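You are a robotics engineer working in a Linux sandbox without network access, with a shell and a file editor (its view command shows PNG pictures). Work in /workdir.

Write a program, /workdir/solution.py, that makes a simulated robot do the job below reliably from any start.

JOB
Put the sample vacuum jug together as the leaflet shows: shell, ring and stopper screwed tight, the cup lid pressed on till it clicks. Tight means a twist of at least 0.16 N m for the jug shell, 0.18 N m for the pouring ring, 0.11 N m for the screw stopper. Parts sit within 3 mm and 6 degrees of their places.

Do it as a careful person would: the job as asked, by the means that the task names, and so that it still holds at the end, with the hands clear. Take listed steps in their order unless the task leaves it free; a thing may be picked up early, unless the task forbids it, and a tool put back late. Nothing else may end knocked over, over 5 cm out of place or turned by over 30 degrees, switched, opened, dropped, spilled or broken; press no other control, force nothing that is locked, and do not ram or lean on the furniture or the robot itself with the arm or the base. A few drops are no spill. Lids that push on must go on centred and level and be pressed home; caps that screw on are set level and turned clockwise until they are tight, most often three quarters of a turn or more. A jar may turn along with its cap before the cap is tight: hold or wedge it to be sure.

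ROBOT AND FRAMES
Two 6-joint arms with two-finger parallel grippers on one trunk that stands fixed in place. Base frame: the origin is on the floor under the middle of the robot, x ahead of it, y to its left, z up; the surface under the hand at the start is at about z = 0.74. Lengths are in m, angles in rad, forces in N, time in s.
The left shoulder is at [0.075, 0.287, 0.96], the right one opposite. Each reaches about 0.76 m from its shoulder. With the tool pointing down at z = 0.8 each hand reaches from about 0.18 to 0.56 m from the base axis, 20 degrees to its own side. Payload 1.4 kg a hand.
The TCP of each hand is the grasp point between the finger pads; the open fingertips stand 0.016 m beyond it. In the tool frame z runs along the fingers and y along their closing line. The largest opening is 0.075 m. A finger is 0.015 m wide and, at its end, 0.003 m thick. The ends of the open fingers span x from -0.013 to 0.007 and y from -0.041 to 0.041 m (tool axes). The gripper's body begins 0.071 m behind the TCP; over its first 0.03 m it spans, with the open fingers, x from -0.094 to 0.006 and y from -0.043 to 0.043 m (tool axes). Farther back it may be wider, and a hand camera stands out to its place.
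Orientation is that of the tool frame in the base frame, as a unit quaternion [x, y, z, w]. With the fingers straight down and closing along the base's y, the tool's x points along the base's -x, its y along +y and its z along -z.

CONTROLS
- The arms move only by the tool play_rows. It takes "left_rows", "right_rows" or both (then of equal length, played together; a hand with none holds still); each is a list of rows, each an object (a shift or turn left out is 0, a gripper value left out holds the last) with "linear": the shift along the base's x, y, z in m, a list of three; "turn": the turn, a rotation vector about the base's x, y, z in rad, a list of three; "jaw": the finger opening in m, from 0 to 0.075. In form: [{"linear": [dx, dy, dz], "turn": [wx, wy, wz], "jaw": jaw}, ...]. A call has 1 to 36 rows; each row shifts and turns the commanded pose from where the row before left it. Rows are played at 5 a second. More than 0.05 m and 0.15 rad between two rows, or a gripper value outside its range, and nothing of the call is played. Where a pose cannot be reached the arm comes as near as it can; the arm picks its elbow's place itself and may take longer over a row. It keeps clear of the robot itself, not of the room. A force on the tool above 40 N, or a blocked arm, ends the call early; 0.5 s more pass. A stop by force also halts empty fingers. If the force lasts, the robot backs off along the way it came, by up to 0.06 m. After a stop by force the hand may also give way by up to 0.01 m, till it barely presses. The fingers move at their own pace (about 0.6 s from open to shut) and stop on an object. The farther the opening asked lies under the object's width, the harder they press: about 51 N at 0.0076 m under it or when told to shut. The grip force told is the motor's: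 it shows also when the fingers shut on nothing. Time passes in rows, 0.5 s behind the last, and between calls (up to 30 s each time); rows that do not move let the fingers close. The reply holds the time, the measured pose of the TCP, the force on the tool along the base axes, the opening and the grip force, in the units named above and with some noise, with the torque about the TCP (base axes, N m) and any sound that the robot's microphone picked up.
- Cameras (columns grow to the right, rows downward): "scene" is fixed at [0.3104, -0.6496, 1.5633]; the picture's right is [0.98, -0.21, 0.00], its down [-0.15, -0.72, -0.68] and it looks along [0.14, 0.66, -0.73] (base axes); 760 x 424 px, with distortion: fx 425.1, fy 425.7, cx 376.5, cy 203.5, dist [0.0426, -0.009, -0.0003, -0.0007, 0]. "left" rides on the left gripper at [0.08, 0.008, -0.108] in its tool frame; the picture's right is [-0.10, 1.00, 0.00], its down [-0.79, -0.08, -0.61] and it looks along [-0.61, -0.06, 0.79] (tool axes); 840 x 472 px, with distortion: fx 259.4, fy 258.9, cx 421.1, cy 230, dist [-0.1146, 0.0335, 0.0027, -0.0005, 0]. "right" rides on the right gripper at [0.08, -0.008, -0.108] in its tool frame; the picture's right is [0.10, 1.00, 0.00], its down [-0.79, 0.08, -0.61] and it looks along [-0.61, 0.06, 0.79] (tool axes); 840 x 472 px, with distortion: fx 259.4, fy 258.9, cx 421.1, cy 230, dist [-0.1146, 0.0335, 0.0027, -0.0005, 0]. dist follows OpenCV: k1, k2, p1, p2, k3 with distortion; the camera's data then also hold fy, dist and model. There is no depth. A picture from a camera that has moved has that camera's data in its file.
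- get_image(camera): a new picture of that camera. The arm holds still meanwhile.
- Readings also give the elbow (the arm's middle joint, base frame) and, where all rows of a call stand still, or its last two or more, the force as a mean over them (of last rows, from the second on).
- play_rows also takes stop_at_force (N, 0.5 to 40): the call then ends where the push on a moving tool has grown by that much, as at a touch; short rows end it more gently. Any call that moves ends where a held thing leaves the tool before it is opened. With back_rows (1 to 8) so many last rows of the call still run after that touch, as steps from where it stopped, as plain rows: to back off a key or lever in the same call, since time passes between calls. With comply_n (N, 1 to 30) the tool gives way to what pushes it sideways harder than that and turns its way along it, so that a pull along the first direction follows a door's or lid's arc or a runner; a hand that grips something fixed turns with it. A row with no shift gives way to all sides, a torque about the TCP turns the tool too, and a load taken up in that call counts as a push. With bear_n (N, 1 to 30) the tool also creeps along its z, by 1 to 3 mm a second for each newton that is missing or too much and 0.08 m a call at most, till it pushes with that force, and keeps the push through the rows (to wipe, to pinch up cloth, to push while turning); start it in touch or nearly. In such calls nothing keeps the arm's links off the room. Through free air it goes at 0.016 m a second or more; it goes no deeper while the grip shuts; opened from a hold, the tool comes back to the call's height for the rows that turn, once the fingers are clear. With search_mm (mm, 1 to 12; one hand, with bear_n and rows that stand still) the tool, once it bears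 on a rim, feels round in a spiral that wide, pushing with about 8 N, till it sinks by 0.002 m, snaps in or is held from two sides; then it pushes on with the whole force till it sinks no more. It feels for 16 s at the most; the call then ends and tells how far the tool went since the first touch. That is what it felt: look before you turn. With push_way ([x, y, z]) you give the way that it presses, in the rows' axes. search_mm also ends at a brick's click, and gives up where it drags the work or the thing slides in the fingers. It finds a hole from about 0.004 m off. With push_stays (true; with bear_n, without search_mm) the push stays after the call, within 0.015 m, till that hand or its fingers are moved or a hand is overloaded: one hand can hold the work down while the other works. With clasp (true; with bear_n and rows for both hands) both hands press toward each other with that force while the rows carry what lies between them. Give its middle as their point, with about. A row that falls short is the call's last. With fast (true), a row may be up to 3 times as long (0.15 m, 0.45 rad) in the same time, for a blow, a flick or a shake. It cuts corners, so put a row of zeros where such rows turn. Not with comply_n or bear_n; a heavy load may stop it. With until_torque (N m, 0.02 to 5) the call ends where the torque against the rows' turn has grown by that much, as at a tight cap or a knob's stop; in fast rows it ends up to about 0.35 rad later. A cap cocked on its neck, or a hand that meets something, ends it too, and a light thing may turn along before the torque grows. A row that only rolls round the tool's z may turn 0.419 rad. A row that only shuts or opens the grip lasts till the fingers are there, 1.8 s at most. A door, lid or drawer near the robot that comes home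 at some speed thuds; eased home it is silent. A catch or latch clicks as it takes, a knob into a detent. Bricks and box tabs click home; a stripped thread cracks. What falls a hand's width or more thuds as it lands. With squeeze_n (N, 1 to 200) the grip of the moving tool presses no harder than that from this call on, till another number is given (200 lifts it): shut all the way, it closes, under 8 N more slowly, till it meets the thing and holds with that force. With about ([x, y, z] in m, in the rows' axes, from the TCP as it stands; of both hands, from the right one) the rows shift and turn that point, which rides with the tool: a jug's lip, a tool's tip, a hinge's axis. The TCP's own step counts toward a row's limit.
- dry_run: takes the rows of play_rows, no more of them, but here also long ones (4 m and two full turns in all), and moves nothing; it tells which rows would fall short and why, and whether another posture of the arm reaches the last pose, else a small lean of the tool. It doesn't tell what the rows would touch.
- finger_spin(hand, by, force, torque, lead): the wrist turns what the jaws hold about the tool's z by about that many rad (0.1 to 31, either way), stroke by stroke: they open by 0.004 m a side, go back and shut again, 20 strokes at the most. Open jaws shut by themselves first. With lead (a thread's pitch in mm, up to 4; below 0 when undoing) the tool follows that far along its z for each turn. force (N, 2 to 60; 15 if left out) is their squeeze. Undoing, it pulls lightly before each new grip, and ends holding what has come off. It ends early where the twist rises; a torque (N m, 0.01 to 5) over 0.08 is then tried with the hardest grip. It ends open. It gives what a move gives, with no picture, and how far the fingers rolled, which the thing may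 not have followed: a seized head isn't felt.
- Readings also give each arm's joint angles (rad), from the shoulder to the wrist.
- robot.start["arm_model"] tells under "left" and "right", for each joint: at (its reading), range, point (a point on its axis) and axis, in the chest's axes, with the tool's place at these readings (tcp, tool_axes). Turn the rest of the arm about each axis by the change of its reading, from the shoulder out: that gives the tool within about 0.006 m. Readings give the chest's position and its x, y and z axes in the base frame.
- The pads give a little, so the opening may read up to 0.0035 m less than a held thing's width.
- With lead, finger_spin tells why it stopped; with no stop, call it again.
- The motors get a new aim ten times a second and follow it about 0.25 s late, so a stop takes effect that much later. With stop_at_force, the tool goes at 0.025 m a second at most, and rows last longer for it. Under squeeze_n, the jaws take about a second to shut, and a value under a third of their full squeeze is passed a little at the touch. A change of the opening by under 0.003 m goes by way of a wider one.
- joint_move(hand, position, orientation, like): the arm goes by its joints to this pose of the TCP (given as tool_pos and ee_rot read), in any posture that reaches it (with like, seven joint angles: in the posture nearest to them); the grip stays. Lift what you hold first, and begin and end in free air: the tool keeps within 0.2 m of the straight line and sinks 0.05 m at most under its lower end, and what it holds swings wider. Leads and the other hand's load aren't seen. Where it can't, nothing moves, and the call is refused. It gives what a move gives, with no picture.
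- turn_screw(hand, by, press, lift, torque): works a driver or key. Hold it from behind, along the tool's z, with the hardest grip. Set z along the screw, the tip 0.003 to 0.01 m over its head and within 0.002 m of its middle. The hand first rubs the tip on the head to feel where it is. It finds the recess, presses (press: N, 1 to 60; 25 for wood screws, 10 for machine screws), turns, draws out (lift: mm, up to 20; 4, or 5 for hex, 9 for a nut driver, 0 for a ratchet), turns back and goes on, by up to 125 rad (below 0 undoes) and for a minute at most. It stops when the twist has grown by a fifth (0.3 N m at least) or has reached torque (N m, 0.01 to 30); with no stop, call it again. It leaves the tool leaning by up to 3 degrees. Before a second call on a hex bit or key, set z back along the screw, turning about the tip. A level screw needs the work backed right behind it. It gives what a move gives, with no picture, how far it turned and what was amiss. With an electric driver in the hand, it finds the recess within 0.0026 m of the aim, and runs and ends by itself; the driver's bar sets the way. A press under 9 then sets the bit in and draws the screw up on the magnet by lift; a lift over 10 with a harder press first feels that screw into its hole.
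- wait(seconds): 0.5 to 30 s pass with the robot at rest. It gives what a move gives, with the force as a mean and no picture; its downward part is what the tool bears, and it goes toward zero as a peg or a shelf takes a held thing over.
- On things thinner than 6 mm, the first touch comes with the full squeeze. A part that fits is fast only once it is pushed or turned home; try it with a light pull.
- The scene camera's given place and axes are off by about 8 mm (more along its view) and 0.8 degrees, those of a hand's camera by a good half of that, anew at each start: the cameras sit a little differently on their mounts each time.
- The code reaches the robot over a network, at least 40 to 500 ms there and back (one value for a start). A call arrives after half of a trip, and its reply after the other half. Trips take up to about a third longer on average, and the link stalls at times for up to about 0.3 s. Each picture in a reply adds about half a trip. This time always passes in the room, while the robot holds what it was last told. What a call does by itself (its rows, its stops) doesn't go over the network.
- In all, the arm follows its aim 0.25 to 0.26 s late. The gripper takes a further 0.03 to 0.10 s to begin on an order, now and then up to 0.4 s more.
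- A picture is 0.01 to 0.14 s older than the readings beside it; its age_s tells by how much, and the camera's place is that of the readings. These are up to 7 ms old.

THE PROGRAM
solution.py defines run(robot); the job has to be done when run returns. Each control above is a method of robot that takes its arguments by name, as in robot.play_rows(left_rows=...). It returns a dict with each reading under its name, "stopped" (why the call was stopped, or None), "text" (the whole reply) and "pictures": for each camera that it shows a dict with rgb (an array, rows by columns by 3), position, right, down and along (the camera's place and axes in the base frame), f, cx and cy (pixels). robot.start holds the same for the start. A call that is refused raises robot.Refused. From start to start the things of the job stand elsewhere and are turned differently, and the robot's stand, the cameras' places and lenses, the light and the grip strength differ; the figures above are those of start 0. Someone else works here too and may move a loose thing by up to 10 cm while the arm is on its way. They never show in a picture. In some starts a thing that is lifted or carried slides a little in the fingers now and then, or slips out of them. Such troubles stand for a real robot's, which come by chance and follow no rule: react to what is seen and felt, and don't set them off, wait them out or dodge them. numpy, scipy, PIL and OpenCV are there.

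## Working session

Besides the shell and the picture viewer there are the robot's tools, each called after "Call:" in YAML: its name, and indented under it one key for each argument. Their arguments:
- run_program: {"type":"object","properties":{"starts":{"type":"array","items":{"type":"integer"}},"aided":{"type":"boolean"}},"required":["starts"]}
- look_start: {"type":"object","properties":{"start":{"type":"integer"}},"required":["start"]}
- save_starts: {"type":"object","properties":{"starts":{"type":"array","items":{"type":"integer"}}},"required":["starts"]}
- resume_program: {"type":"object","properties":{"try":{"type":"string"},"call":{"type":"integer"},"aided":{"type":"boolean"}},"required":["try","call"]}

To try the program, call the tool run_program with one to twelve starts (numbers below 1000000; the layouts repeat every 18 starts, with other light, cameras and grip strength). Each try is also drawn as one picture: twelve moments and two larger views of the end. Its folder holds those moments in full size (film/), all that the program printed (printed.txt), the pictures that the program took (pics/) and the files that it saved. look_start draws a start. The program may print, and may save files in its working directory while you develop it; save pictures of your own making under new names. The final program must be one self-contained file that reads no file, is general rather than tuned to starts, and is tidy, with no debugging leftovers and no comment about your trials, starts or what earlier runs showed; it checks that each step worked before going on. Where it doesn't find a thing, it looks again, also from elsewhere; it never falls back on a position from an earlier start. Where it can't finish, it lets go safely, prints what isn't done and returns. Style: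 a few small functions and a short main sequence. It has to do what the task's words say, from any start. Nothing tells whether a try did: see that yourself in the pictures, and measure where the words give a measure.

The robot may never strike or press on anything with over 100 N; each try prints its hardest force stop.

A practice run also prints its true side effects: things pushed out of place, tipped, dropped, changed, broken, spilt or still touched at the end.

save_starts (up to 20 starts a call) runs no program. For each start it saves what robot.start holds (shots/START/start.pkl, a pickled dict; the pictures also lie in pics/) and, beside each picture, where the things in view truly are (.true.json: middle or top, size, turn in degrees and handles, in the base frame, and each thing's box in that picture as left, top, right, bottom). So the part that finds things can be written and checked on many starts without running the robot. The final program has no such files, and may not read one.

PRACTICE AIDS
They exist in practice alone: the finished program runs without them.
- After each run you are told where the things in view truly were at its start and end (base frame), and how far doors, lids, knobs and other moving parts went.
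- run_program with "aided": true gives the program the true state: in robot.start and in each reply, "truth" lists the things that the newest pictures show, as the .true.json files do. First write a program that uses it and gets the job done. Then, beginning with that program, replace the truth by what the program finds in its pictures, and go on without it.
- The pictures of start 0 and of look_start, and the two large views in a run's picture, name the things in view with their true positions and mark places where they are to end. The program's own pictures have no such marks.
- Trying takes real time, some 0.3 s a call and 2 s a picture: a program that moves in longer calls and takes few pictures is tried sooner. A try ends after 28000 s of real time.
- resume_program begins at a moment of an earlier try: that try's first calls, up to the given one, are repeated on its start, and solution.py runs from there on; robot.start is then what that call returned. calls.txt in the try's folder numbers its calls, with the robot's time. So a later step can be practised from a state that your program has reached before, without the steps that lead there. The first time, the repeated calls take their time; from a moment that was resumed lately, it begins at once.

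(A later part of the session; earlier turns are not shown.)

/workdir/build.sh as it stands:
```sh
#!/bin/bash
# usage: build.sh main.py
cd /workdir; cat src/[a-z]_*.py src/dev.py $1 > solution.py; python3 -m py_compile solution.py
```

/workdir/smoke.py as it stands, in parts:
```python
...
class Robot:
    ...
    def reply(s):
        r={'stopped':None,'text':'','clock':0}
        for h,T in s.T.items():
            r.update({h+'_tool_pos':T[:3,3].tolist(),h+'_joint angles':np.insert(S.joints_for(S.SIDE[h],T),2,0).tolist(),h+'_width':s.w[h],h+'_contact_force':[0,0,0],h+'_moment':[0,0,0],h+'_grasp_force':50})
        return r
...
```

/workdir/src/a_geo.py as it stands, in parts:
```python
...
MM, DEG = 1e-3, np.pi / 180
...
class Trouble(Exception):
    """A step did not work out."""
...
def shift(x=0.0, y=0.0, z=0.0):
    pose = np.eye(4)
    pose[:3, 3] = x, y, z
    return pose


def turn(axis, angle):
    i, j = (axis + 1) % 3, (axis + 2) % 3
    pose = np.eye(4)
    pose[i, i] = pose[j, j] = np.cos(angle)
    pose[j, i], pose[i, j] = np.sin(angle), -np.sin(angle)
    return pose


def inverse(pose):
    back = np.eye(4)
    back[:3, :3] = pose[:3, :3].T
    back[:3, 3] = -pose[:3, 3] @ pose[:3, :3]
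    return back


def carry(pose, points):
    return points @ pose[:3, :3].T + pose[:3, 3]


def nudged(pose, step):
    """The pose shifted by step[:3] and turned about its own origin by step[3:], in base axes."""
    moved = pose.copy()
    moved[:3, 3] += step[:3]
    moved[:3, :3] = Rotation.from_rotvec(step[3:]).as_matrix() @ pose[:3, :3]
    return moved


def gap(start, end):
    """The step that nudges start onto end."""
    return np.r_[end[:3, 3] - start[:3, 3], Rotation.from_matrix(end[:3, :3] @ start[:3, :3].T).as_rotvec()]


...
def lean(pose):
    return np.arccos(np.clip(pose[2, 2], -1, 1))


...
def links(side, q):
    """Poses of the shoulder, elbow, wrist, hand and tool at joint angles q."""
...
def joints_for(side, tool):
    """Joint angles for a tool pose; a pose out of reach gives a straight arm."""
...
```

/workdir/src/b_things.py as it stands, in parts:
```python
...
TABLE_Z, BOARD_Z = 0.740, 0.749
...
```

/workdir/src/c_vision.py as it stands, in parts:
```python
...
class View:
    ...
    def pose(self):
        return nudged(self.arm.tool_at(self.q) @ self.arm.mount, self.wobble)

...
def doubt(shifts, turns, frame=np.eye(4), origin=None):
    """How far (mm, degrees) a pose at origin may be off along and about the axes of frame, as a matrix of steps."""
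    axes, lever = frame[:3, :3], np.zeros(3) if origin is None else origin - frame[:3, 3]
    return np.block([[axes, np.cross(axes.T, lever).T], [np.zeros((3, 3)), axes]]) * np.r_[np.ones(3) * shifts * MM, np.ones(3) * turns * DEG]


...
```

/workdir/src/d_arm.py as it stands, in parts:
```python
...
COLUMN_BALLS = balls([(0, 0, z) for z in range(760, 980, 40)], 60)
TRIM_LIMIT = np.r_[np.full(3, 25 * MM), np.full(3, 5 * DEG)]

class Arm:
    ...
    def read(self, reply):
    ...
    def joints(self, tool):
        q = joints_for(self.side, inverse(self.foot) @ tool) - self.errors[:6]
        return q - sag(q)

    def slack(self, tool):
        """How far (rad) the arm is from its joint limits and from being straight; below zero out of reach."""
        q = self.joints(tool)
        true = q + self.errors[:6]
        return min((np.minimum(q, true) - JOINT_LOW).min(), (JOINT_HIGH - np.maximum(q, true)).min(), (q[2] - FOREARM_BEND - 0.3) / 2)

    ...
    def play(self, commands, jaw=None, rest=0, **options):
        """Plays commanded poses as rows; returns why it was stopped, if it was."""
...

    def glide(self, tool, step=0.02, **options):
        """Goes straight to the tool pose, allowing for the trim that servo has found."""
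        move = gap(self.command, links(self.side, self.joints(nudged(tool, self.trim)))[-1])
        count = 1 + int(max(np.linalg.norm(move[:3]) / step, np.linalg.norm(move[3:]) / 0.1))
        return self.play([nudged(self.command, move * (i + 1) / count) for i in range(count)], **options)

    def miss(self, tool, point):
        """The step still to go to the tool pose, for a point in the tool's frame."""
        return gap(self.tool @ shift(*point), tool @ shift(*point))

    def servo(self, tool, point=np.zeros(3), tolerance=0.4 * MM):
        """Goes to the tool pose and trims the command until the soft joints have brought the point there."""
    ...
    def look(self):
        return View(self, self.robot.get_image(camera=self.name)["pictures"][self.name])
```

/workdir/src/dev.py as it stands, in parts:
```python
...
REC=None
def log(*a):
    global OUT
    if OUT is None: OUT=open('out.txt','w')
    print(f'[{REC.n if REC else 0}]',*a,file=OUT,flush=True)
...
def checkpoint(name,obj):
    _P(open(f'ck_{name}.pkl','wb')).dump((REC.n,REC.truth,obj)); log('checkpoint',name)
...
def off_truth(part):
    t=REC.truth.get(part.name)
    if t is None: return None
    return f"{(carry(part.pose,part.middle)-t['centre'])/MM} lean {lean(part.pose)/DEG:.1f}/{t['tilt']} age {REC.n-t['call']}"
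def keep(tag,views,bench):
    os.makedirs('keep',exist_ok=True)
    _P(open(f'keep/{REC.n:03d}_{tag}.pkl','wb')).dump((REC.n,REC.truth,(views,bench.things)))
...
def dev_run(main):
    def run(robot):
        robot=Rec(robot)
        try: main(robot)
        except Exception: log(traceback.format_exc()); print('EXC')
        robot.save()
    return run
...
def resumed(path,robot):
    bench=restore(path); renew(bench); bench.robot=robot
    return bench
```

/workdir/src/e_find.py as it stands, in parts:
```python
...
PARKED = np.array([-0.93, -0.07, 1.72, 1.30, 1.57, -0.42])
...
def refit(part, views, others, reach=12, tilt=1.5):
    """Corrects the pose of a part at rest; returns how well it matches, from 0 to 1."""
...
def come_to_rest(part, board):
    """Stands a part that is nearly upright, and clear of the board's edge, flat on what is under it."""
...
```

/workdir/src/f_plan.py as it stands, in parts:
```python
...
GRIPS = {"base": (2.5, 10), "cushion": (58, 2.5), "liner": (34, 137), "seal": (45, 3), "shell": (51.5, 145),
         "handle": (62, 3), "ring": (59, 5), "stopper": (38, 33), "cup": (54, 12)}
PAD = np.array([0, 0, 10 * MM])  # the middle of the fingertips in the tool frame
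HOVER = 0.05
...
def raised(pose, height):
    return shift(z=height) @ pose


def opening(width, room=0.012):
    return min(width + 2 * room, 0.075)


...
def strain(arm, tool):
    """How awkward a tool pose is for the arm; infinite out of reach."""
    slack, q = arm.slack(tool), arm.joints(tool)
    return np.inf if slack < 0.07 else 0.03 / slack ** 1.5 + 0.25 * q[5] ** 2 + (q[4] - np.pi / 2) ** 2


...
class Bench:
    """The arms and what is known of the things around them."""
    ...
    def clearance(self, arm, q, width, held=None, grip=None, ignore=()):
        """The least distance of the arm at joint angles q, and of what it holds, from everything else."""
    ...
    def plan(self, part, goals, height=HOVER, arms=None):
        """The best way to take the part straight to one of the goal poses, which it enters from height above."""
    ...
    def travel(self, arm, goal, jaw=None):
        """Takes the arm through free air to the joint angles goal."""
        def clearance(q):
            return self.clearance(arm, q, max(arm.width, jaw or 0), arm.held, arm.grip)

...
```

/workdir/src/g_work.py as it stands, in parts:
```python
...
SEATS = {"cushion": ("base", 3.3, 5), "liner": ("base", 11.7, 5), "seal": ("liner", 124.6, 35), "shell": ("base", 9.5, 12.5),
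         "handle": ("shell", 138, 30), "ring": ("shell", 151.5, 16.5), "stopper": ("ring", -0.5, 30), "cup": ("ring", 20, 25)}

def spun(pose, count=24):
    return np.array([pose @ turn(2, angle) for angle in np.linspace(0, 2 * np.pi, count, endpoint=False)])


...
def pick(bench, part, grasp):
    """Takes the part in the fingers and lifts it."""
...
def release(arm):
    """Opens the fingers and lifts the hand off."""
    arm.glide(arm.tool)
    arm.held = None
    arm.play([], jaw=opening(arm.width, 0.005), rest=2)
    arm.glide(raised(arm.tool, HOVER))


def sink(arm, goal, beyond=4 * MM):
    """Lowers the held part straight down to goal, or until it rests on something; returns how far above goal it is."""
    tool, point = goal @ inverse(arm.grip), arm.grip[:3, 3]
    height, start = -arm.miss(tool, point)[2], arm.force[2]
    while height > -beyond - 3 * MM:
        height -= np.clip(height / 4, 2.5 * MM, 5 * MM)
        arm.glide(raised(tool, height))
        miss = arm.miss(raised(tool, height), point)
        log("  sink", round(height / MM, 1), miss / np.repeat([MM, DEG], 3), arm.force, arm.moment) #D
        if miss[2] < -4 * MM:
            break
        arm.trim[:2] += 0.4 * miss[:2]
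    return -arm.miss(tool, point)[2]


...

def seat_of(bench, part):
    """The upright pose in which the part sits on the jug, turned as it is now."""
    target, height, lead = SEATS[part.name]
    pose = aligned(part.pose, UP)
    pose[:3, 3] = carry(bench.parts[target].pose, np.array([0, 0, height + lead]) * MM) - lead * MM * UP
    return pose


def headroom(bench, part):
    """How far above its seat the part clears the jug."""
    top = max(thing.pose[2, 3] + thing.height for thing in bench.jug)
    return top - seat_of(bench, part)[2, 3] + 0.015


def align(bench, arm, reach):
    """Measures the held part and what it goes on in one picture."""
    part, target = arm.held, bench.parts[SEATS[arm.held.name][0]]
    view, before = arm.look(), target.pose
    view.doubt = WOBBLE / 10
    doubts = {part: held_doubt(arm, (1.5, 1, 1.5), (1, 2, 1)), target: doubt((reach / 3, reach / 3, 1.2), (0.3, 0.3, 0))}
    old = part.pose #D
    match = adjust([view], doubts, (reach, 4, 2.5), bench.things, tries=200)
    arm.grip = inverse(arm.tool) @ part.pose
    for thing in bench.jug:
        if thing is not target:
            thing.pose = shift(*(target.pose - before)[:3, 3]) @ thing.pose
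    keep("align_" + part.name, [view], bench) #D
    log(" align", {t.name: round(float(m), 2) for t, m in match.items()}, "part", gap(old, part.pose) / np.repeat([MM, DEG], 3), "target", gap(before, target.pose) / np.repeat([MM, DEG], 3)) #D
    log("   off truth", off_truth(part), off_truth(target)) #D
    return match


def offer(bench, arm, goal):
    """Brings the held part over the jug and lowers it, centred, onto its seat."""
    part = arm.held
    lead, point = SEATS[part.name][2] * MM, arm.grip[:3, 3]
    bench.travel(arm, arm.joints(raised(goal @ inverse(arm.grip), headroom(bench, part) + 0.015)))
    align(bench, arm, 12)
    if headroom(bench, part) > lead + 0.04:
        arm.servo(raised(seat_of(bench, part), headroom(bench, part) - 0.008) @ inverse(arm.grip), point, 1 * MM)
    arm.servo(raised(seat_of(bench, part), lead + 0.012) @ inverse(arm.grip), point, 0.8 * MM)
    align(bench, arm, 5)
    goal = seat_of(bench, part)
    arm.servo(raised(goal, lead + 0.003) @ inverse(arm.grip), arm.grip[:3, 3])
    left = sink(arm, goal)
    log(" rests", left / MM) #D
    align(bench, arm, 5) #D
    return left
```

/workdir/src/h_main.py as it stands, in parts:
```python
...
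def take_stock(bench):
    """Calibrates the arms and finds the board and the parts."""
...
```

```bash
cd /workdir && python3 - <<'E'
import re
s=open('src/g_work.py').read()
a=s.index('def sink('); b=s.index('def seat_of(')
s=s[:a]+'''def sink(arm, goal, rim=-1.0, give=5.5 * MM):
    """Lowers the held part towards goal until it rests on something; returns how far above goal it is.

    It is kept centred on the way, most carefully at the height of the rim that it has to pass.
    """
    tool, point = goal @ inverse(arm.grip), arm.grip[:3, 3]
    miss = arm.miss(tool, point)
    height, pauses = -miss[2], 6
    while -miss[2] - height < give and height > -0.015:
        at_rim = -2 * MM < -miss[2] - rim < 5 * MM and -miss[2] - height < 3.5 * MM
        if at_rim and np.hypot(*miss[:2]) > 0.5 * MM and pauses:
            pauses -= 1
        else:
            height -= 1.5 * MM if at_rim else np.clip(max(-miss[2] - rim, min(rim + miss[2], -miss[2])) / 4, 2 * MM, 5 * MM)
        arm.glide(raised(tool, height))
        miss = arm.miss(tool, point)
        log("  sink", round(height / MM, 1), miss / np.repeat([MM, DEG], 3), arm.force, arm.moment) #D
        if -miss[2] - height < 3.5 * MM:
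            arm.trim[:2] += 0.5 * miss[:2]
    return -miss[2]


def set_down(bench, arm, goal):
    """Stands the held part on the table at goal."""
    tool = goal @ inverse(arm.grip)
    bench.travel(arm, arm.joints(raised(tool, HOVER)))
    arm.servo(raised(tool, 0.008), arm.grip[:3, 3], 1.5 * MM)
    sink(arm, goal)
    release(arm)


'''+s[b:]
a=s.index('def offer(')
s=s[:a]+'''def offer(bench, arm, goal):
    """Brings the held part over the jug and lowers it, centred, onto its seat."""
    part = arm.held
    lead, point = SEATS[part.name][2] * MM, arm.grip[:3, 3]
    bench.travel(arm, arm.joints(raised(goal @ inverse(arm.grip), headroom(bench, part) + 0.015)))
    align(bench, arm, 12)
    if headroom(bench, part) > lead + 0.04:
        arm.servo(raised(seat_of(bench, part), headroom(bench, part) - 0.008) @ inverse(arm.grip), point, 1 * MM)
    for attempt, offset in enumerate(PROBES):
        arm.servo(raised(seat_of(bench, part), lead + 0.011) @ inverse(arm.grip), arm.grip[:3, 3], 1 * MM)
        if attempt % 4 < 2:
            align(bench, arm, 5)
        left = sink(arm, shift(*offset) @ seat_of(bench, part), lead)
        log(" rests", left / MM) #D
        if left < max(lead - 5 * MM, 3 * MM):
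            align(bench, arm, 5) #D
            return left
    raise Trouble(f"the {part.name} does not go on")

'''
s=s.replace('''

def spun(''','''PROBES = [(0, 0)] * 2 + [(r * MM * np.cos(2.4 * i), r * MM * np.sin(2.4 * i)) for i, r in enumerate(np.linspace(0.8, 2.4, 14))]


def spun(''',1)
s=s.replace('doubt((reach / 3, reach / 3, 1.2), (0.3, 0.3, 0))','doubt((reach / 3, reach / 3, reach / 4), (0.3, 0.3, 0))')
open('src/g_work.py','w').write(s)
E
cat > e8.py <<'E'
def jug_spot(bench):
    X=np.array(list(itertools.product(np.arange(0.26,0.345,0.01),np.arange(-0.2,0.2,0.01))))
    r=np.max([np.hypot(X[:,0]-.06,X[:,1]-.3*sd) for sd in (1,-1)],0)
    d=np.min([np.linalg.norm(X-carry(p.pose,p.middle)[:2],axis=1) for n,p in bench.parts.items() if n!='base'],0)
    return X[np.argmin(r+3*np.maximum(0,0.14-d))]
def main(robot):
    bench=Bench(robot); take_stock(bench); checkpoint('stock',bench)
    base=bench.parts['base']
    t=time.time(); grasp,goal=bench.plan(base,spun(shift(*jug_spot(bench),TABLE_Z))); log('plan',time.time()-t,grasp.arm.name,goal[:3,3])
    pick(bench,base,grasp); set_down(bench,grasp.arm,goal)
    vs=[grasp.arm.look()]; log('base',refit(base,vs,bench.things),off_truth(base)); bench.jug.append(base); come_to_rest(base,bench.board); keep('done_base',vs,bench)
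    bench.travel(grasp.arm,PARKED)
    checkpoint('base',bench)
    for n in ('cushion','liner','seal','shell'):
        part=bench.parts[n]
        t=time.time(); grasp,goal=bench.plan(part,spun(seat_of(bench,part)),headroom(bench,part)); log('plan',n,time.time()-t,grasp.arm.name,180-lean(grasp.grip)/DEG)
        pick(bench,part,grasp); offer(bench,grasp.arm,goal)
        checkpoint(n+'_on',bench)
        release(grasp.arm); bench.jug.append(part)
        vs=[grasp.arm.look()]; log('check',refit(part,vs,bench.things),off_truth(part),REC.truth[n]['centre'],REC.truth['base']['centre']); keep('done_'+n,vs,bench)
        if n!='shell': bench.travel(grasp.arm,PARKED)
        checkpoint(n,bench)
run=dev_run(main)
E
./build.sh e8.py && echo ok
```

```text
ok
```

Call:
run_program:
  starts: [25]
  aided: true

```text
start 25: the program ran to its end; ended at 340 s after 244 calls; force stops 0; side effects: none; picture: runs/010_start25/film.png
truly, at the start (base frame, m): rubber cushion middle [0.503, 0.443, 0.755], turned 50.0 degrees; silvered glass liner middle [0.604, 0.383, 0.829], turned -171.0 degrees; neck seal middle [0.52, -0.104, 0.755], turned 11.0 degrees; jug handle middle [0.63, -0.086, 0.763], turned 77.0 degrees; jug shell middle [0.47, 0.638, 0.833], turned -143.0 degrees; pouring ring middle [0.356, 0.331, 0.755], turned 169.0 degrees; screw stopper middle [0.383, 0.196, 0.763], turned 46.0 degrees; cup lid middle [0.476, 0.07, 0.766], turned 170.0 degrees; tea towel middle [0.373, -0.247, 0.78], its own corners [[0.345, -0.214, 0.745], [0.468, -0.292, 0.745], [0.437, -0.208, 0.745], [0.272, -0.221, 0.745]], 17% lying open; jug base middle [0.555, 0.27, 0.76], turned -90.0 degrees; blue towel tub middle [0.39, -0.265, 0.767], turned -90.0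 degrees; grey work board middle [0.605, 0.27, 0.8], turned -90.0 degrees
truly, at the end (base frame, m): silvered glass liner middle [0.266, -0.003, 0.832], turned 130.0 degrees; jug handle middle [0.599, -0.081, 0.771], turned 104.0 degrees; jug shell middle [0.266, -0.004, 0.84], turned 127.0 degrees; pouring ring middle [0.356, 0.331, 0.755], turned 169.0 degrees; screw stopper middle [0.383, 0.196, 0.763], turned 46.0 degrees; cup lid middle [0.476, 0.07, 0.766], turned 170.0 degrees; jug base middle [0.266, -0.004, 0.751], turned -173.0 degrees; tea towel middle [0.373, -0.247, 0.78], its own corners [[0.345, -0.214, 0.745], [0.468, -0.292, 0.745], [0.437, -0.208, 0.745], [0.272, -0.221, 0.745]], 17% lying open; blue towel tub middle [0.39, -0.265, 0.767], turned -90.0 degrees
```

```bash
cd /workdir && grep -v "find\|at grasp\|closed" runs/010_start25/out.txt | cut -c1-150 | awk 'NR>10' | grep -v "sink" ; grep sink runs/010_start25/out.txt | tail -32 | cut -c1-110
```

```text
[32] checkpoint stock
[32] plan 0.9062726497650146 left [0.26 0.   0.74]
[34] pick base match 0.5809994173628412 moved [-0.96   0.602  0.358  0.147 -0.034  0.   ] off truth [0.865 0.215 0.358] lean 0.2/0 age 0
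[49]  held 0.10270869229488445 0.0066 [-3.765 -1.977 -1.334 -3.843  6.947 -0.508] off truth [ 1.533 -1.458 -9.821] lean 9.0/11 age 0
[62] base 0.5408344039786128 [-0.667  1.001  1.616] lean 0.1/0 age 0
[63] checkpoint base
[63] plan cushion 1.9841296672821045 left 22.317602652986125
[65] pick cushion match 0.5681155297064012 moved [-0.399 -0.956 -0.289  0.968  0.589 -0.   ] off truth [ 1.384 -0.936  0.21 ] lean 1.1/0 age 0
[80]  held 0.36858998174252716 0.0552 [-1.204 -0.686  0.176  0.224 -0.951  0.026] off truth [1.232 1.154 0.95 ] lean 2.9/3 age 0
[83]  align {'cushion': 0.38, 'base': 0.42} part [-0.153 -0.015 -0.191 -0.38   0.365  0.004] target [-0.259  0.593  2.321 -0.07  -0.032  0.   ]
[83]    off truth [-1.371  0.889  1.414] lean 0.7/1 age 0 [-0.79   1.361  2.321] lean 0.1/0 age 0
[86]  align {'cushion': 0.3, 'base': 0.37} part [-0.443  0.753  0.41   0.26   0.217 -0.001] target [ 0.176 -0.34  -0.314 -0.276 -0.063 -0.   ]
[86]    off truth [-1.241  1.495  1.683] lean 0.2/1 age 0 [-0.626  1.074  2.008] lean 0.4/0 age 0
[102]  rests -0.17474260169558775
[103]  align {'cushion': 0.24, 'base': 0.42} part [-0.061  0.264 -0.252  0.969  0.49  -0.005] target [ 1.408 -1.892 -0.934  0.174  0.091  0.   ]
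[103]    off truth [-1.489  1.55   0.378] lean 0.7/0 age 0 [-1.201  1.149  1.074] lean 0.2/0 age 0
[103] checkpoint cushion_on
[107] check 0.4879522942877435 [-0.015  0.454  0.325] lean 1.1/0 age 0 [0.268, -0.005, 0.75] [0.268, -0.005, 0.751]
[108] checkpoint cushion
[108] plan liner 0.9425923824310303 left 30.072709279366393
[110] pick liner match 0.5072778643983783 moved [ 3.148 -1.453 -1.545 -0.18  -0.852 -0.   ] off truth [ 3.061 -1.264 -1.551] lean 0.9/0 age 0
[124]  held 0.5270929304437605 0.0352 [-1.53  -0.478  1.306 -0.259  0.828 -0.045] off truth [ 2.416 -0.923 -0.398] lean 1.1/1 age 0
[126]  align {'liner': 0.6, 'base': 0.59} part [ 0.392  0.731 -0.224  0.069 -0.206 -0.01 ] target [ 3.353  0.984  0.398  0.058 -0.097  0.   ]
[126]    off truth [0.504 1.022 1.264] lean 1.8/2 age 0 [-0.867  1.122  1.471] lean 0.2/0 age 0
[134]  align {'liner': 0.64, 'base': 0.5} part [ 0.144 -0.243  0.049 -0.195 -0.027 -0.004] target [-0.035  0.835  0.324  0.02  -0.073  0.   ]
[134]    off truth [0.843 0.541 0.7  ] lean 0.2/0 age 0 [-0.916  1.953  1.795] lean 0.2/0 age 0
[148]  rests -0.9578146308391045
[149]  align {'liner': 0.6, 'base': 0.53} part [-0.332 -0.613  0.68  -0.245 -0.107  0.012] target [ 0.191 -0.058  0.587  0.069 -0.05   0.   ]
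[149]    off truth [0.027 1.008 1.213] lean 0.7/0 age 0 [-0.734  1.882  2.382] lean 0.2/0 age 0
[149] checkpoint liner_on
[153] check 0.517543511312516 [0.694 0.612 0.325] lean 0.7/0 age 0 [0.267, -0.004, 0.832] [0.268, -0.005, 0.751]
[154] checkpoint liner
[154] plan seal 1.6635150909423828 right 23.248123208829895
[156] pick seal match 0.5824252113777121 moved [ 0.133  1.485 -2.213  0.053 -0.437  0.   ] off truth [-0.157  0.83  -2.313] lean 0.4/0 age 0
[164]  held 0.5538558959960938 0.0427 [ 0.49   0.139  0.709  0.969 -0.487  0.223] off truth [-0.127  1.476 -1.354] lean 0.6/1 age 0
[166]  align {'seal': 0.68, 'liner': 0.51} part [-0.145 -0.776  0.024 -0.393 -0.162  0.003] target [-1.685  0.477 -2.46   0.373  0.325 -0.   ]
[166]    off truth [-0.367  0.403 -0.586] lean 0.5/1 age 0 [-0.537  0.569 -2.132] lean 0.3/0 age 0
[169]  align {'seal': 0.58, 'liner': 0.51} part [ 0.165 -0.085  0.198 -0.418  0.523 -0.002] target [ 0.054  0.51   0.251  0.178  0.172 -0.   ]
[169]    off truth [-0.58   0.728 -0.795] lean 0.8/1 age 0 [-0.242  0.831 -1.881] lean 0.2/0 age 0
[194]  rests 1.2526877222176491
[195]  align {'seal': 0.44, 'liner': 0.43} part [-0.448 -0.054  0.086  0.54  -0.207 -0.   ] target [0.685 0.016 1.654 0.036 0.009 0.   ]
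[195]    off truth [ 0.236  0.157 -1.043] lean 0.9/1 age 0 [ 0.456 -0.203 -0.227] lean 0.2/0 age 0
[195] checkpoint seal_on
[199] check 0.7232036160347157 [ 0.668 -0.409 -0.493] lean 2.0/0 age 0 [0.267, -0.003, 0.883] [0.268, -0.005, 0.751]
[200] checkpoint seal
[200] plan shell 0.7360446453094482 left 32.56309192681002
[202] pick shell match 0.604676523516255 moved [ 1.606 -0.239 -0.636  0.065 -0.518  0.   ] off truth [ 3.027 -0.313 -0.642] lean 0.5/0 age 0
[210]  held 0.667601257790136 0.0513 [-0.737 -0.346  0.516  0.113 -0.112  0.011] off truth [ 3.724 -0.225 -0.61 ] lean 0.5/1 age 0
[213]  align {'shell': 0.71, 'base': 0.0} part [-1.283  1.98   0.054  0.654  0.49   0.007] target [ 0. -0.  0.  0. -0.  0.]
[213]    off truth [-0.689  1.582  1.772] lean 2.2/2 age 0 [-1.68   2.885  1.828] lean 0.2/0 age 0
[221]  align {'shell': 0.64, 'base': 0.0} part [ 0.342 -1.357 -0.267 -0.513 -0.064 -0.005] target [ 0. -0.  0. -0. -0. -0.]
[221]    off truth [-0.256  1.966  0.867] lean 0.7/0 age 0 [-1.68   2.885  1.828] lean 0.2/0 age 0
[239]  rests 5.660781616253052
[240]  align {'shell': 0.61, 'base': 0.35} part [ 0.04  -0.526 -0.086 -0.221 -0.168  0.003] target [ 0.343 -0.052 -0.062  0.001  0.     0.   ]
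[240]    off truth [-0.274  1.738  0.89 ] lean 0.8/0 age 0 [-0.337  1.833  1.766] lean 0.2/0 age 0
[240] checkpoint shell_on
[244] check 0.6656076806223291 [0.492 2.096 0.969] lean 0.4/0 age 0 [0.266, -0.004, 0.84] [0.266, -0.004, 0.751]
[244] checkpoint shell
[181]   sink 27.9 [  0.184   0.646 -29.164   0.05    0.042  -0.032] [-0.1  0.2 -0.6] [-0.01  0.   -0.02]
[182]   sink 25.9 [ -0.305   0.407 -26.921   0.237  -0.091  -0.029] [-0.3  0.3  0. ] [-0.01  0.    0.01]
[183]   sink 23.9 [ -0.131   0.016 -25.023   0.264  -0.049  -0.006] [-0.8  0.4 -0.4] [-0.02  0.01  0.02]
[184]   sink 21.4 [  0.547  -0.082 -22.121   0.265  -0.048  -0.121] [ 1.3  1.4 -0.3] [-0.04  0.    0.  ]
[185]   sink 18.2 [ -0.492   0.247 -19.732   0.266  -0.048  -0.006] [-1.1 -0.2 -0.2] [-0.02  0.05  0.  ]
[186]   sink 14.4 [  0.858  -0.515 -16.164   0.079   0.086  -0.181] [-0.1  0.6  0.1] [0.   0.06 0.02]
[187]   sink 10.3 [ -0.276   0.077 -11.538   0.263  -0.048  -0.007] [-0.3 -0.1  0.3] [-0.04  0.    0.  ]
[188]   sink 7.5 [-0.122  0.062 -8.461  0.174  0.02  -0.122] [ 0.4 -1.2 -0.1] [-0.04  0.05  0.01]
[189]   sink 5.3 [-0.253  0.075 -5.966  0.169  0.019 -0.008] [ 0.  -0.3 -0.9] [0.   0.03 0.05]
[190]   sink 3.3 [ 0.043 -0.113 -4.152  0.219 -0.014 -0.122] [ 0.7 -0.2 -0.4] [-0.01  0.01  0.  ]
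[191]   sink 1.3 [ 0.107  0.287 -2.07   0.173  0.02  -0.122] [ 0.4 -0.4  0.8] [-0.02  0.03  0.01]
[192]   sink -0.7 [-0.831 -0.758 -1.409 -0.016  0.152 -0.01 ] [0.  0.1 0.8] [0.01 0.03 0.05]
[193]   sink -2.7 [-1.133 -1.191 -1.423 -0.138  0.176 -0.034] [-1.  -0.1  2.7] [-0.04  0.09 -0.01]
[194]   sink -4.7 [-0.752 -1.236 -1.253 -0.288  0.259 -0.098] [-0.1  0.8  5.4] [-0.05  0.09  0.  ]
[222]   sink 20.0 [  1.383   0.103 -19.716   0.042   0.026   0.123] [ 1.1 -1.2 -1. ] [-0.02  0.   -0.03]
[223]   sink 18.0 [ -0.077   0.461 -17.928   0.098  -0.059   0.013] [-0.1  0.5 -1. ] [ 0.   -0.01  0.  ]
[224]   sink 16.0 [ -0.769   0.829 -17.529   0.193   0.005  -0.1  ] [ 1.8 -0.9 -1.5] [ 0.    0.03 -0.01]
[225]   sink 14.0 [  0.597   0.896 -14.722   0.235   0.149   0.126] [-0.6  0.6 -0.1] [-0.02  0.02  0.  ]
[226]   sink 14.0 [  0.498  -0.895 -14.248  -0.014  -0.095   0.06 ] [ 1.1 -0.6 -1.2] [ 0.03  0.03 -0.04]
[227]   sink 14.0 [  0.072  -0.681 -14.141   0.028   0.05   -0.   ] [-0.4  0.1 -1.1] [ 0.    0.01 -0.01]
[228]   sink 14.0 [  0.072  -0.681 -14.141   0.028   0.05   -0.   ] [-0.8  1.  -1.5] [ 0.08  0.   -0.02]
[229]   sink 14.0 [  0.34   -0.763 -13.837  -0.069  -0.011  -0.002] [ 0.6 -0.4 -0.8] [0.05 0.04 0.  ]
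[230]   sink 14.0 [  0.34   -0.763 -13.837  -0.069  -0.011  -0.002] [ 0.6  0.1 -1.8] [0.01 0.03 0.01]
[231]   sink 14.0 [  0.316  -0.616 -12.634  -0.117  -0.041  -0.003] [-0.1  0.6 -0.4] [ 0.01  0.   -0.01]
[232]   sink 12.5 [  0.546   0.511 -12.914  -0.072  -0.013   0.17 ] [ 0.3  0.5 -0.3] [0.04 0.03 0.02]
[233]   sink 11.0 [ -1.441   1.762 -12.423   0.224   0.057   0.064] [-0.4 -0.6 -1.7] [0.02 0.02 0.03]
[234]   sink 9.5 [ -0.543   0.932 -10.424   0.121   0.114   0.001] [ 0.9 -0.4 -0.3] [ 0.   -0.02  0.  ]
[235]   sink 7.5 [-1.687  1.576 -8.832  0.315  0.234  0.004] [ 0.5 -0.3  0.3] [-0.05 -0.02 -0.01]
[236]   sink 5.5 [-0.552  0.958 -6.142  0.286  0.177  0.07 ] [0.6 0.6 0.5] [-0.11  0.06  0.  ]
[237]   sink 3.5 [-0.84   0.801 -5.943  0.267  0.206  0.003] [-0.4  0.7  0.7] [-0.02  0.09 -0.02]
[238]   sink 1.5 [-0.753  0.922 -5.85   0.382  0.243 -0.043] [0.3 0.2 4.4] [-0.01  0.22  0.  ]
[239]   sink -0.5 [-1.04   1.206 -5.661  0.514  0.246  0.068] [-1.   1.4  3.2] [ 0.13  0.28 -0.02]
```

```bash
cd /workdir && python3 - <<'E'
s=open('src/d_arm.py').read()
a=s.index('    def glide('); b=s.index('    def miss(')
s=s[:a]+'''    def aim(self, tool, press=0.0):
        """The command that, with the trim found so far, holds the tool pose and presses down by some newtons."""
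        q = self.joints(nudged(tool, self.trim))
        levers = np.array([links(self.side, q + step)[-1][2, 3] - links(self.side, q - step)[-1][2, 3] for step in np.eye(6) * 1e-4]) / 2e-4
        return links(self.side, q - press * levers / STIFFNESS)[-1]

    def glide(self, tool, step=0.02, press=0.0, **options):
        """Goes straight to the tool pose."""
        move = gap(self.command, self.aim(tool, press))
        count = 1 + int(max(np.linalg.norm(move[:3]) / step, np.linalg.norm(move[3:]) / 0.1))
        return self.play([nudged(self.command, move * (i + 1) / count) for i in range(count)], **options)

'''+s[b:]
s=s.replace("TRIM_LIMIT =","STIFFNESS = np.array([80, 80, 80, 10, 10, 10])  # of the joints, N m / rad\nTRIM_LIMIT =")
open('src/d_arm.py','w').write(s)
E
cat > e9.py <<'E'
def overhead(part,yaw):
    return shift(*part.pose[:3,3])@turn(2,yaw)@shift(z=GRIPS[part.name][1]*MM+5.5*MM)@turn(1,np.pi)@shift(*-PAD)
def stroke_range(bench,arm,part):
    yaws=np.arange(-200,200,5)*DEG
    ok=[strain(arm,overhead(part,y))<np.inf and arm.slack(overhead(part,y))>0.15 and bench.clearance(arm,arm.joints(overhead(part,y)),0.07,ignore=bench.jug)>0.01 for y in yaws]
    log(''.join('x' if o else '.' for o in ok))
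    runs=[[y for y,_ in g] for k,g in itertools.groupby(zip(yaws,ok),key=lambda p:p[1]) if k]
    return max(runs,key=len)
def main(robot):
    bench=resumed('/workdir/runs/010_start25/ck_shell.pkl',robot); arm=bench.arms[0]; part=bench.parts['shell']
    ys=stroke_range(bench,arm,part); log(ys[0]/DEG,ys[-1]/DEG)
    mid=(ys[0]+ys[-1])/2; hi,lo=min(ys[-1],mid+1.2),max(ys[0],mid-1.2); w=0.0515
    bench.travel(arm,arm.joints(raised(overhead(part,hi),0.04)),jaw=opening(w,0.008))
    v=arm.look(); log(refit(part,[v],bench.things,6),off_truth(part))
    for stroke in range(5):
        arm.servo(overhead(part,hi),PAD,0.8*MM)
        arm.play([],jaw=0,rest=1); log('shut',arm.width,arm.miss(overhead(part,hi),PAD)/np.repeat([MM,DEG],3))
        arm.glide(overhead(part,hi),press=12,step=0.008)
        done=False
        for y in np.arange(hi,lo,-4*DEG):
            arm.glide(overhead(part,y),press=12)
            m=arm.miss(overhead(part,y),PAD); lag=(joints_for(arm.side,arm.command)-arm.q)/DEG
            log(round(y/DEG),m/np.repeat([MM,DEG],3),arm.force,arm.moment,np.round(lag[5],2),arm.reply.get('sound'))
            if abs(arm.moment[2])>0.3: done=True; break
        log(arm.reply['text'])
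        arm.glide(overhead(part,y-m[5]))
        arm.play([],jaw=opening(w,0.006),rest=1)
        v=arm.look(); log('truth',[(n,REC.truth[n]['centre'],REC.truth[n]['yaw'],REC.n-REC.truth[n]['call']) for n in ('shell','base','liner')])
        if done: break
        arm.play([arm.aim(overhead(part,t)) for t in np.linspace(y,hi,20)])
    checkpoint('screwed',bench)
run=dev_run(main)
E
./build.sh e9.py && python3 smoke.py 010_start25 244 12
```

```text
195
[447] -94 [ 6.66  -1.981 27.86  -2.489 -2.419 -0.168] [0 0 0] [0 0 0] -0.07 None
[448] -98 [ 7.353 -2.351 27.925 -2.536 -2.556 -0.178] [0 0 0] [0 0 0] -0.08 None
[449] -102 [ 8.047 -2.782 27.995 -2.594 -2.692 -0.189] [0 0 0] [0 0 0] -0.09 None
[450] -106 [ 8.739 -3.274 28.07  -2.662 -2.827 -0.2  ] [0 0 0] [0 0 0] -0.11 None
[451] -110 [ 9.426 -3.826 28.151 -2.741 -2.961 -0.211] [0 0 0] [0 0 0] -0.12 None
[452] -114 [10.104 -4.433 28.237 -2.831 -3.093 -0.222] [0 0 0] [0 0 0] -0.13 None
[453] -118 [10.771 -5.096 28.328 -2.93  -3.222 -0.233] [0 0 0] [0 0 0] -0.14 None
[454] -122 [11.424 -5.809 28.424 -3.039 -3.348 -0.244] [0 0 0] [0 0 0] -0.15 None
[454] 
[457] truth [('shell', [0.266, -0.004, 0.84], 127.0, 213), ('base', [0.266, -0.004, 0.751], -173.0, 213), ('liner', [0.266, -0.003, 0.832], 130.0, 213)]
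[458] checkpoint screwed
```

Call:
resume_program:
  try: "010_start25"
  call: 244
  aided: true

```text
start 25: the program ran to its end; ended at 572 s after 230 calls; force stops 0; side effects: none; picture: runs/011_start25/film.png
truly, at the start (base frame, m): rubber cushion middle [0.503, 0.443, 0.755], turned 50.0 degrees; silvered glass liner middle [0.604, 0.383, 0.829], turned -171.0 degrees; neck seal middle [0.52, -0.104, 0.755], turned 11.0 degrees; jug handle middle [0.63, -0.086, 0.763], turned 77.0 degrees; jug shell middle [0.47, 0.638, 0.833], turned -143.0 degrees; pouring ring middle [0.356, 0.331, 0.755], turned 169.0 degrees; screw stopper middle [0.383, 0.196, 0.763], turned 46.0 degrees; cup lid middle [0.476, 0.07, 0.766], turned 170.0 degrees; tea towel middle [0.373, -0.247, 0.78], its own corners [[0.345, -0.214, 0.745], [0.468, -0.292, 0.745], [0.437, -0.208, 0.745], [0.272, -0.221, 0.745]], 17% lying open; jug base middle [0.555, 0.27, 0.76], turned -90.0 degrees; blue towel tub middle [0.39, -0.265, 0.767], turned -90.0 degrees; grey work board middle [0.605, 0.27, 0.8], turned -90.0 degrees
truly, at the end (base frame, m): silvered glass liner middle [0.266, -0.003, 0.832], turned -15.0 degrees; jug handle middle [0.599, -0.081, 0.771], turned 104.0 degrees; jug shell middle [0.265, -0.003, 0.834], turned 174.0 degrees; pouring ring middle [0.356, 0.331, 0.755], turned 169.0 degrees; screw stopper middle [0.383, 0.196, 0.763], turned 46.0 degrees; cup lid middle [0.476, 0.07, 0.766], turned 170.0 degrees; jug base middle [0.265, -0.003, 0.751], turned 42.0 degrees; tea towel middle [0.373, -0.247, 0.78], its own corners [[0.345, -0.214, 0.745], [0.468, -0.292, 0.745], [0.437, -0.208, 0.745], [0.272, -0.221, 0.745]], 17%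 lying open; blue towel tub middle [0.39, -0.265, 0.767], turned -90.0 degrees; grey work board middle [0.605, 0.27, 0.8], turned -90.0 degrees
```

```bash
cd /workdir && python3 - <<'E'
L=open('runs/011_start25/out.txt').read().split('\n')
k=0
for l in L:
    if l.startswith('[') and l.split()[1].lstrip('-').isdigit():
        k+=1
        if k%5 and not (325<int(l[1:4])<345): continue
    print(l[:150])
E
```

```text
[244] .......xxxxxxxxxxxxxxxxxxxxxxxxxxxxxxxxxxxxxxxxxxxxx...........................x
[244] -165.0 55.0
[246] 0.6352567749023438 [ 0.114  2.31  -0.091] lean 0.5/0 age 0
[256] shut 0.0513 [-0.015 -0.026  1.14   0.167 -0.11   0.097]
[262] -2 [-0.66  -0.543  2.881 -0.282 -0.236 -0.61 ] [-1.4 -0.4 10.4] [ 0.1  -0.23  0.  ] -0.2 None
[267] -22 [-0.308 -0.75   3.093 -0.065 -0.111 -0.668] [ 1.  -1.2 13.1] [0.31 0.02 0.05] -0.24 None
[272] -42 [-0.234  0.093  3.109 -0.228  0.156 -0.614] [ 0.7 -1.4 12. ] [0.01 0.02 0.03] -0.38 None
[277] -62 [-0.339  0.217  3.601 -0.186 -0.265 -0.908] [-1.4 -0.4 13.1] [ 0.01 -0.36  0.05] -0.45 None
[282] -82 [ 0.203  0.949  3.692 -0.286 -0.154 -0.739] [-1.1  0.7 12.4] [-0.24 -0.26 -0.05] -0.45 None
[287] -102 [-0.053 -0.029  3.676  0.005 -0.232 -0.798] [ 0.2 -0.7 11.1] [ 0.1  -0.37  0.01] -0.3 None
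[292] -122 [-0.009  0.512  4.101 -0.114 -0.145 -1.031] [-0.3 -0.1 11.8] [-0.18 -0.34  0.01] -0.61 None
[292] clock: 386.3
left_tool_pos: [0.2656, -0.0131, 0.9149]
left_ee_rot: [0.883, 0.469, -0.003, 0.012]
left_contact_force: [-0.3, -0.1, 11.8]
left_moment: [-0.18, -0.34, 0.01]
left_width: 0.0513
left_grasp_force: 58.2
left_joint angles: [1.091, 0.464, 0.0, 1.506, 1.145, 1.564, -1.075]
left_elbow: [0.1239, 0.1767, 1.196]
right_tool_pos: [0.1997, -0.5168, 1.0211]
right_ee_rot: [0.252, 0.963, -0.06, 0.074]
right_contact_force: [0.4, -0.2, 0.6]
right_moment: [0.01, -0.01, 0.04]
right_width: 0.0528
right_grasp_force: 0.1
right_joint angles: [-0.93, -0.068, 0.0, 1.714, 1.304, 1.571, -0.415]
right_elbow: [0.0612, -0.302, 1.2232]
left joints allow a turn about the tool's z of: [0.873, -3.316]
chest position: [-0.0001, 0.0001, 0.96]
chest axes: [[1.0, 0.0, 0.0001], [0.0, 1.0, 0.0], [-0.0001, 0.0, 1.0]]
[295] truth [('shell', [0.267, -0.002, 0.839], -8.0, 0), ('base', [0.267, -0.002, 0.751], -174.0, 0), ('liner', [0.267, -0.002, 0.832], 129.0, 0)]
[302] shut 0.0513 [-0.148  0.238 -0.14  -0.061  0.073  0.039]
[308] -2 [ 0.097 -1.012  1.795  0.003  0.139 -0.433] [ 0.  -0.7 11. ] [ 0.05 -0.03  0.02] -0.15 None
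[313] -22 [ 0.196 -0.933  1.694 -0.02  -0.075 -0.553] [-0.2 -0.5 10.3] [-0.09 -0.19  0.09] -0.19 None
[318] -42 [ 0.111 -1.251  2.067 -0.095 -0.031 -0.729] [-0.3  0.7 10.9] [ 0.03  0.11 -0.01] -0.31 None
[323] -62 [ 0.063 -0.847  2.187 -0.088 -0.201 -0.963] [ 0.4 -0.2 11.3] [-0.05 -0.13  0.  ] -0.45 None
[326] -74 [-0.073 -0.436  2.487 -0.318 -0.189 -0.991] [0.1 1.2 9.3] [-0.24 -0.17  0.06] -0.52 None
[327] -78 [-0.174 -0.915  2.621 -0.225 -0.129 -0.921] [-0.4  0.2  9.3] [-0.1  -0.01  0.04] -0.41 None
[328] -82 [-0.08  -0.823  2.656 -0.282 -0.153 -0.739] [0.6 0.4 9.7] [-0.08  0.01  0.02] -0.26 None
[329] -86 [-0.551 -0.963  2.58  -0.12  -0.32  -0.958] [-0.2 -1.  11.6] [-0.04 -0.26  0.02] -0.29 None
[330] -90 [-0.31  -0.962  2.436 -0.085 -0.163 -0.83 ] [ 0.7 -0.3  9.8] [ 0.09 -0.07  0.05] -0.25 None
[331] -94 [-0.614 -1.141  2.455 -0.131 -0.317 -0.936] [-1.  -0.7 11.1] [ 0.07 -0.17  0.01] -0.24 None
[332] -98 [-0.669 -1.031  2.505 -0.087 -0.288 -0.753] [ 1.2 -1.1 10.4] [ 0.01 -0.13  0.  ] -0.07 None
[333] -102 [-0.371 -1.073  2.843 -0.354 -0.164 -0.629] [-0.7  1.3  9. ] [-0.07 -0.07  0.02] -0.09 None
[334] -106 [-0.526 -0.903  2.801 -0.102 -0.154 -0.845] [0.3 0.8 9.6] [-0.05 -0.1   0.06] -0.23 None
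[335] -110 [-0.705 -1.368  2.741 -0.052 -0.125 -0.776] [ 0.7 -0.7 11.4] [ 0.16 -0.06  0.04] -0.11 None
[336] -114 [-0.89  -0.558  2.99  -0.157 -0.177 -0.71 ] [-0.6  0.8 10.5] [-0.26 -0.37  0.02] -0.07 None
[337] -118 [-0.31  -0.64   2.931 -0.265 -0.096 -0.814] [ 0.9 -0.7  8.6] [-0.11 -0.04  0.01] -0.29 None
[338] -122 [-0.513 -0.394  2.779 -0.265 -0.094 -0.746] [ 0.9 -1.6 10.5] [-0.09 -0.03  0.02] -0.22 None
[338] clock: 432.2
left_tool_pos: [0.2661, -0.0122, 0.9162]
left_ee_rot: [0.884, 0.466, -0.002, 0.013]
left_contact_force: [0.9, -1.6, 10.5]
left_moment: [-0.09, -0.03, 0.02]
left_width: 0.0513
left_grasp_force: 58.6
left_joint angles: [1.089, 0.461, 0.0, 1.508, 1.148, 1.566, -1.082]
left_elbow: [0.124, 0.1781, 1.1971]
right_tool_pos: [0.1998, -0.5167, 1.021]
right_ee_rot: [0.253, 0.963, -0.059, 0.075]
right_contact_force: [0.1, -0.3, -0.8]
right_moment: [-0.01, -0.02, -0.01]
right_width: 0.0528
right_grasp_force: 0.1
right_joint angles: [-0.929, -0.066, 0.0, 1.714, 1.304, 1.571, -0.415]
right_elbow: [0.0612, -0.302, 1.2232]
left joints allow a turn about the tool's z of: [0.873, -3.316]
chest position: [-0.0001, 0.0001, 0.96]
chest axes: [[1.0, 0.0, 0.0001], [0.0, 1.0, 0.0], [-0.0001, 0.0, 1.0]]
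[341] truth [('shell', [0.268, -0.002, 0.837], -143.0, 0), ('base', [0.268, -0.002, 0.751], -175.0, 0), ('liner', [0.267, -0.001, 0.832], 127.0, 0)]
[344] shut 0.0513 [ 0.283 -0.816 -0.868  0.095 -0.021  0.154]
[350] -2 [ 0.612 -1.429  0.979 -0.22  -0.037 -0.665] [-1.4  0.8 10.2] [ 0.11 -0.09  0.02] -0.38 None
[355] -22 [ 0.484 -1.864  1.18  -0.26  -0.038 -0.555] [-1.3 -0.3 10.6] [-0.05 -0.16  0.03] -0.21 None
[360] -42 [ 0.328 -2.451  1.434 -0.233 -0.127 -0.788] [-0.2  0.8 10.7] [ 0.08 -0.14  0.05] -0.29 None
[365] -62 [ 0.038 -2.1    1.568 -0.433 -0.083 -0.736] [-0.7  0.9  8.8] [-0.14 -0.12  0.03] -0.27 None
[370] -82 [-0.563 -1.912  1.623 -0.454 -0.191 -0.913] [-0.5 -0.2 11.4] [-0.14 -0.12  0.08] -0.3 None
[375] -102 [-1.297 -1.379  1.936 -0.591  0.033 -0.916] [-0.9  1.  10.4] [-0.31 -0.18  0.06] -0.34 None
[380] -122 [-1.952 -1.378  1.98  -0.292  0.212 -0.744] [ 0.8 -0.8 11. ] [-0.12 -0.07  0.04] -0.09 None
[380] clock: 474.5
left_tool_pos: [0.2675, -0.0112, 0.917]
left_ee_rot: [0.884, 0.466, 0.0, 0.013]
left_contact_force: [0.8, -0.8, 11.0]
left_moment: [-0.12, -0.07, 0.04]
left_width: 0.0513
left_grasp_force: 59.2
left_joint angles: [1.087, 0.461, 0.0, 1.504, 1.15, 1.571, -1.084]
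left_elbow: [0.1242, 0.178, 1.1969]
right_tool_pos: [0.1998, -0.5166, 1.0209]
right_ee_rot: [0.253, 0.963, -0.059, 0.075]
right_contact_force: [-0.5, -0.5, -0.9]
right_moment: [0.02, 0.02, -0.01]
right_width: 0.0528
right_grasp_force: 0.0
right_joint angles: [-0.93, -0.066, 0.0, 1.714, 1.306, 1.571, -0.417]
right_elbow: [0.0612, -0.302, 1.2232]
left joints allow a turn about the tool's z of: [0.873, -3.316]
chest position: [-0.0001, 0.0001, 0.96]
chest axes: [[1.0, 0.0, 0.0001], [0.0, 1.0, 0.0], [-0.0001, 0.0, 1.0]]
[383] truth [('shell', [0.268, -0.002, 0.836], 82.0, 0), ('base', [0.268, -0.002, 0.751], -176.0, 0), ('liner', [0.268, -0.002, 0.832], 126.0, 0)]
[389] shut 0.0513 [ 0.081 -0.529  0.236  0.094 -0.021  0.269]
[395] -2 [ 0.034 -2.206  1.956 -0.099 -0.094 -0.493] [ 1.2 -0.9 12.1] [ 0.27 -0.12  0.06] -0.16 None
[400] -22 [-0.193 -2.746  2.355 -0.14  -0.099 -0.382] [-1.2  0.8 10. ] [ 0.09 -0.21  0.03] 0.03 None
[405] -42 [-0.374 -3.143  2.421 -0.182 -0.097 -0.845] [-1.3  0.8  8. ] [ 0.1  -0.14  0.05] -0.31 None
[410] -62 [-0.468 -2.803  2.467 -0.286  0.007 -0.333] [ 0.7 -0.7 11.3] [-0.17 -0.12  0.07] 0.1 None
[415] -82 [-0.965 -3.201  2.515 -0.224 -0.126 -0.509] [ 0.  -0.3 12. ] [ 0.02 -0.11  0.04] 0.13 None
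[420] -102 [-1.873 -3.107  2.927 -0.125  0.022 -0.912] [ 1.4 -2.4 11.1] [-0.04  0.02  0.08] -0.14 None
[425] -122 [-2.79  -3.401  3.041 -0.028  0.087 -1.43 ] [0.7 1.1 9.6] [0.03 0.08 0.15] -0.47 None
[425] clock: 519.3
left_tool_pos: [0.2684, -0.0091, 0.9159]
left_ee_rot: [0.882, 0.471, -0.001, 0.015]
left_contact_force: [0.7, 1.1, 9.6]
left_moment: [0.03, 0.08, 0.15]
left_width: 0.0513
left_grasp_force: 58.7
left_joint angles: [1.08, 0.454, 0.0, 1.518, 1.14, 1.567, -1.079]
left_elbow: [0.1239, 0.1799, 1.1971]
right_tool_pos: [0.1997, -0.5166, 1.0209]
right_ee_rot: [0.252, 0.963, -0.058, 0.074]
right_contact_force: [0.4, -1.2, 0.1]
right_moment: [-0.03, 0.02, -0.04]
right_width: 0.0528
right_grasp_force: 0.0
right_joint angles: [-0.93, -0.066, 0.0, 1.714, 1.306, 1.569, -0.417]
right_elbow: [0.0619, -0.3021, 1.223]
left joints allow a turn about the tool's z of: [0.873, -3.316]
chest position: [0.0, 0.0001, 0.96]
chest axes: [[1.0, 0.0, 0.0], [0.0, 1.0, 0.0], [0.0, 0.0, 1.0]]
[428] truth [('shell', [0.269, -0.001, 0.834], -52.0, 0), ('base', [0.269, -0.001, 0.751], 174.0, 0), ('liner', [0.269, 0.0, 0.832], 117.0, 0)]
[434] shut 0.0513 [ 0.143 -0.451 -0.45  -0.016  0.111 -0.132]
[440] -2 [-1.837 -2.191  1.371 -0.15   0.16  -1.752] [-1.   2.1  9.3] [-0.1  -0.07  0.22] -0.64 None
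[445] -22 [-0.266 -2.295  1.281  0.02   0.165 -1.639] [0.4 0.4 8.9] [ 0.05 -0.02  0.16] -0.63 None
[450] -42 [-1.135 -1.374  1.279  0.08   0.223 -1.814] [-0.6  0.  11.3] [-0.11  0.04  0.13] -0.73 None
[455] -62 [-0.247 -0.086  1.303  0.008 -0.142 -1.821] [-0.1  2.8  8.7] [-0.13 -0.1   0.11] -0.78 None
[460] -82 [-0.616 -0.473  1.454  0.141 -0.307 -1.939] [-0.5  1.9  9.3] [-0.04 -0.07  0.23] -0.68 None
[465] -102 [-0.003 -0.323  1.365  0.16  -0.278 -1.827] [ 0.1 -0.6  8.6] [-0.02 -0.11  0.12] -0.65 None
[470] -122 [ 0.197 -2.246  1.245  0.176 -0.322 -2.003] [ 0.7 -0.9 11.2] [ 0.09 -0.01  0.08] -0.67 None
[470] clock: 564.3
left_tool_pos: [0.2655, -0.0102, 0.9177]
left_ee_rot: [0.879, 0.476, -0.006, 0.015]
left_contact_force: [0.7, -0.9, 11.2]
left_moment: [0.09, -0.01, 0.08]
left_width: 0.0513
left_grasp_force: 58.8
left_joint angles: [1.084, 0.45, 0.0, 1.515, 1.147, 1.559, -1.065]
left_elbow: [0.1232, 0.1812, 1.1981]
right_tool_pos: [0.1997, -0.5165, 1.0209]
right_ee_rot: [0.252, 0.963, -0.058, 0.074]
right_contact_force: [0.7, -0.5, 0.7]
right_moment: [-0.02, 0.01, 0.0]
right_width: 0.0528
right_grasp_force: 0.0
right_joint angles: [-0.93, -0.066, 0.0, 1.714, 1.306, 1.569, -0.417]
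right_elbow: [0.0619, -0.3021, 1.223]
left joints allow a turn about the tool's z of: [0.873, -3.316]
chest position: [-0.0001, 0.0001, 0.96]
chest axes: [[1.0, 0.0, 0.0001], [0.0, 1.0, 0.0], [-0.0001, 0.0, 1.0]]
[473] truth [('shell', [0.265, -0.003, 0.834], 174.0, 0), ('base', [0.265, -0.003, 0.751], 42.0, 0), ('liner', [0.266, -0.003, 0.832], -15.0, 0)]
[474] checkpoint screwed
```

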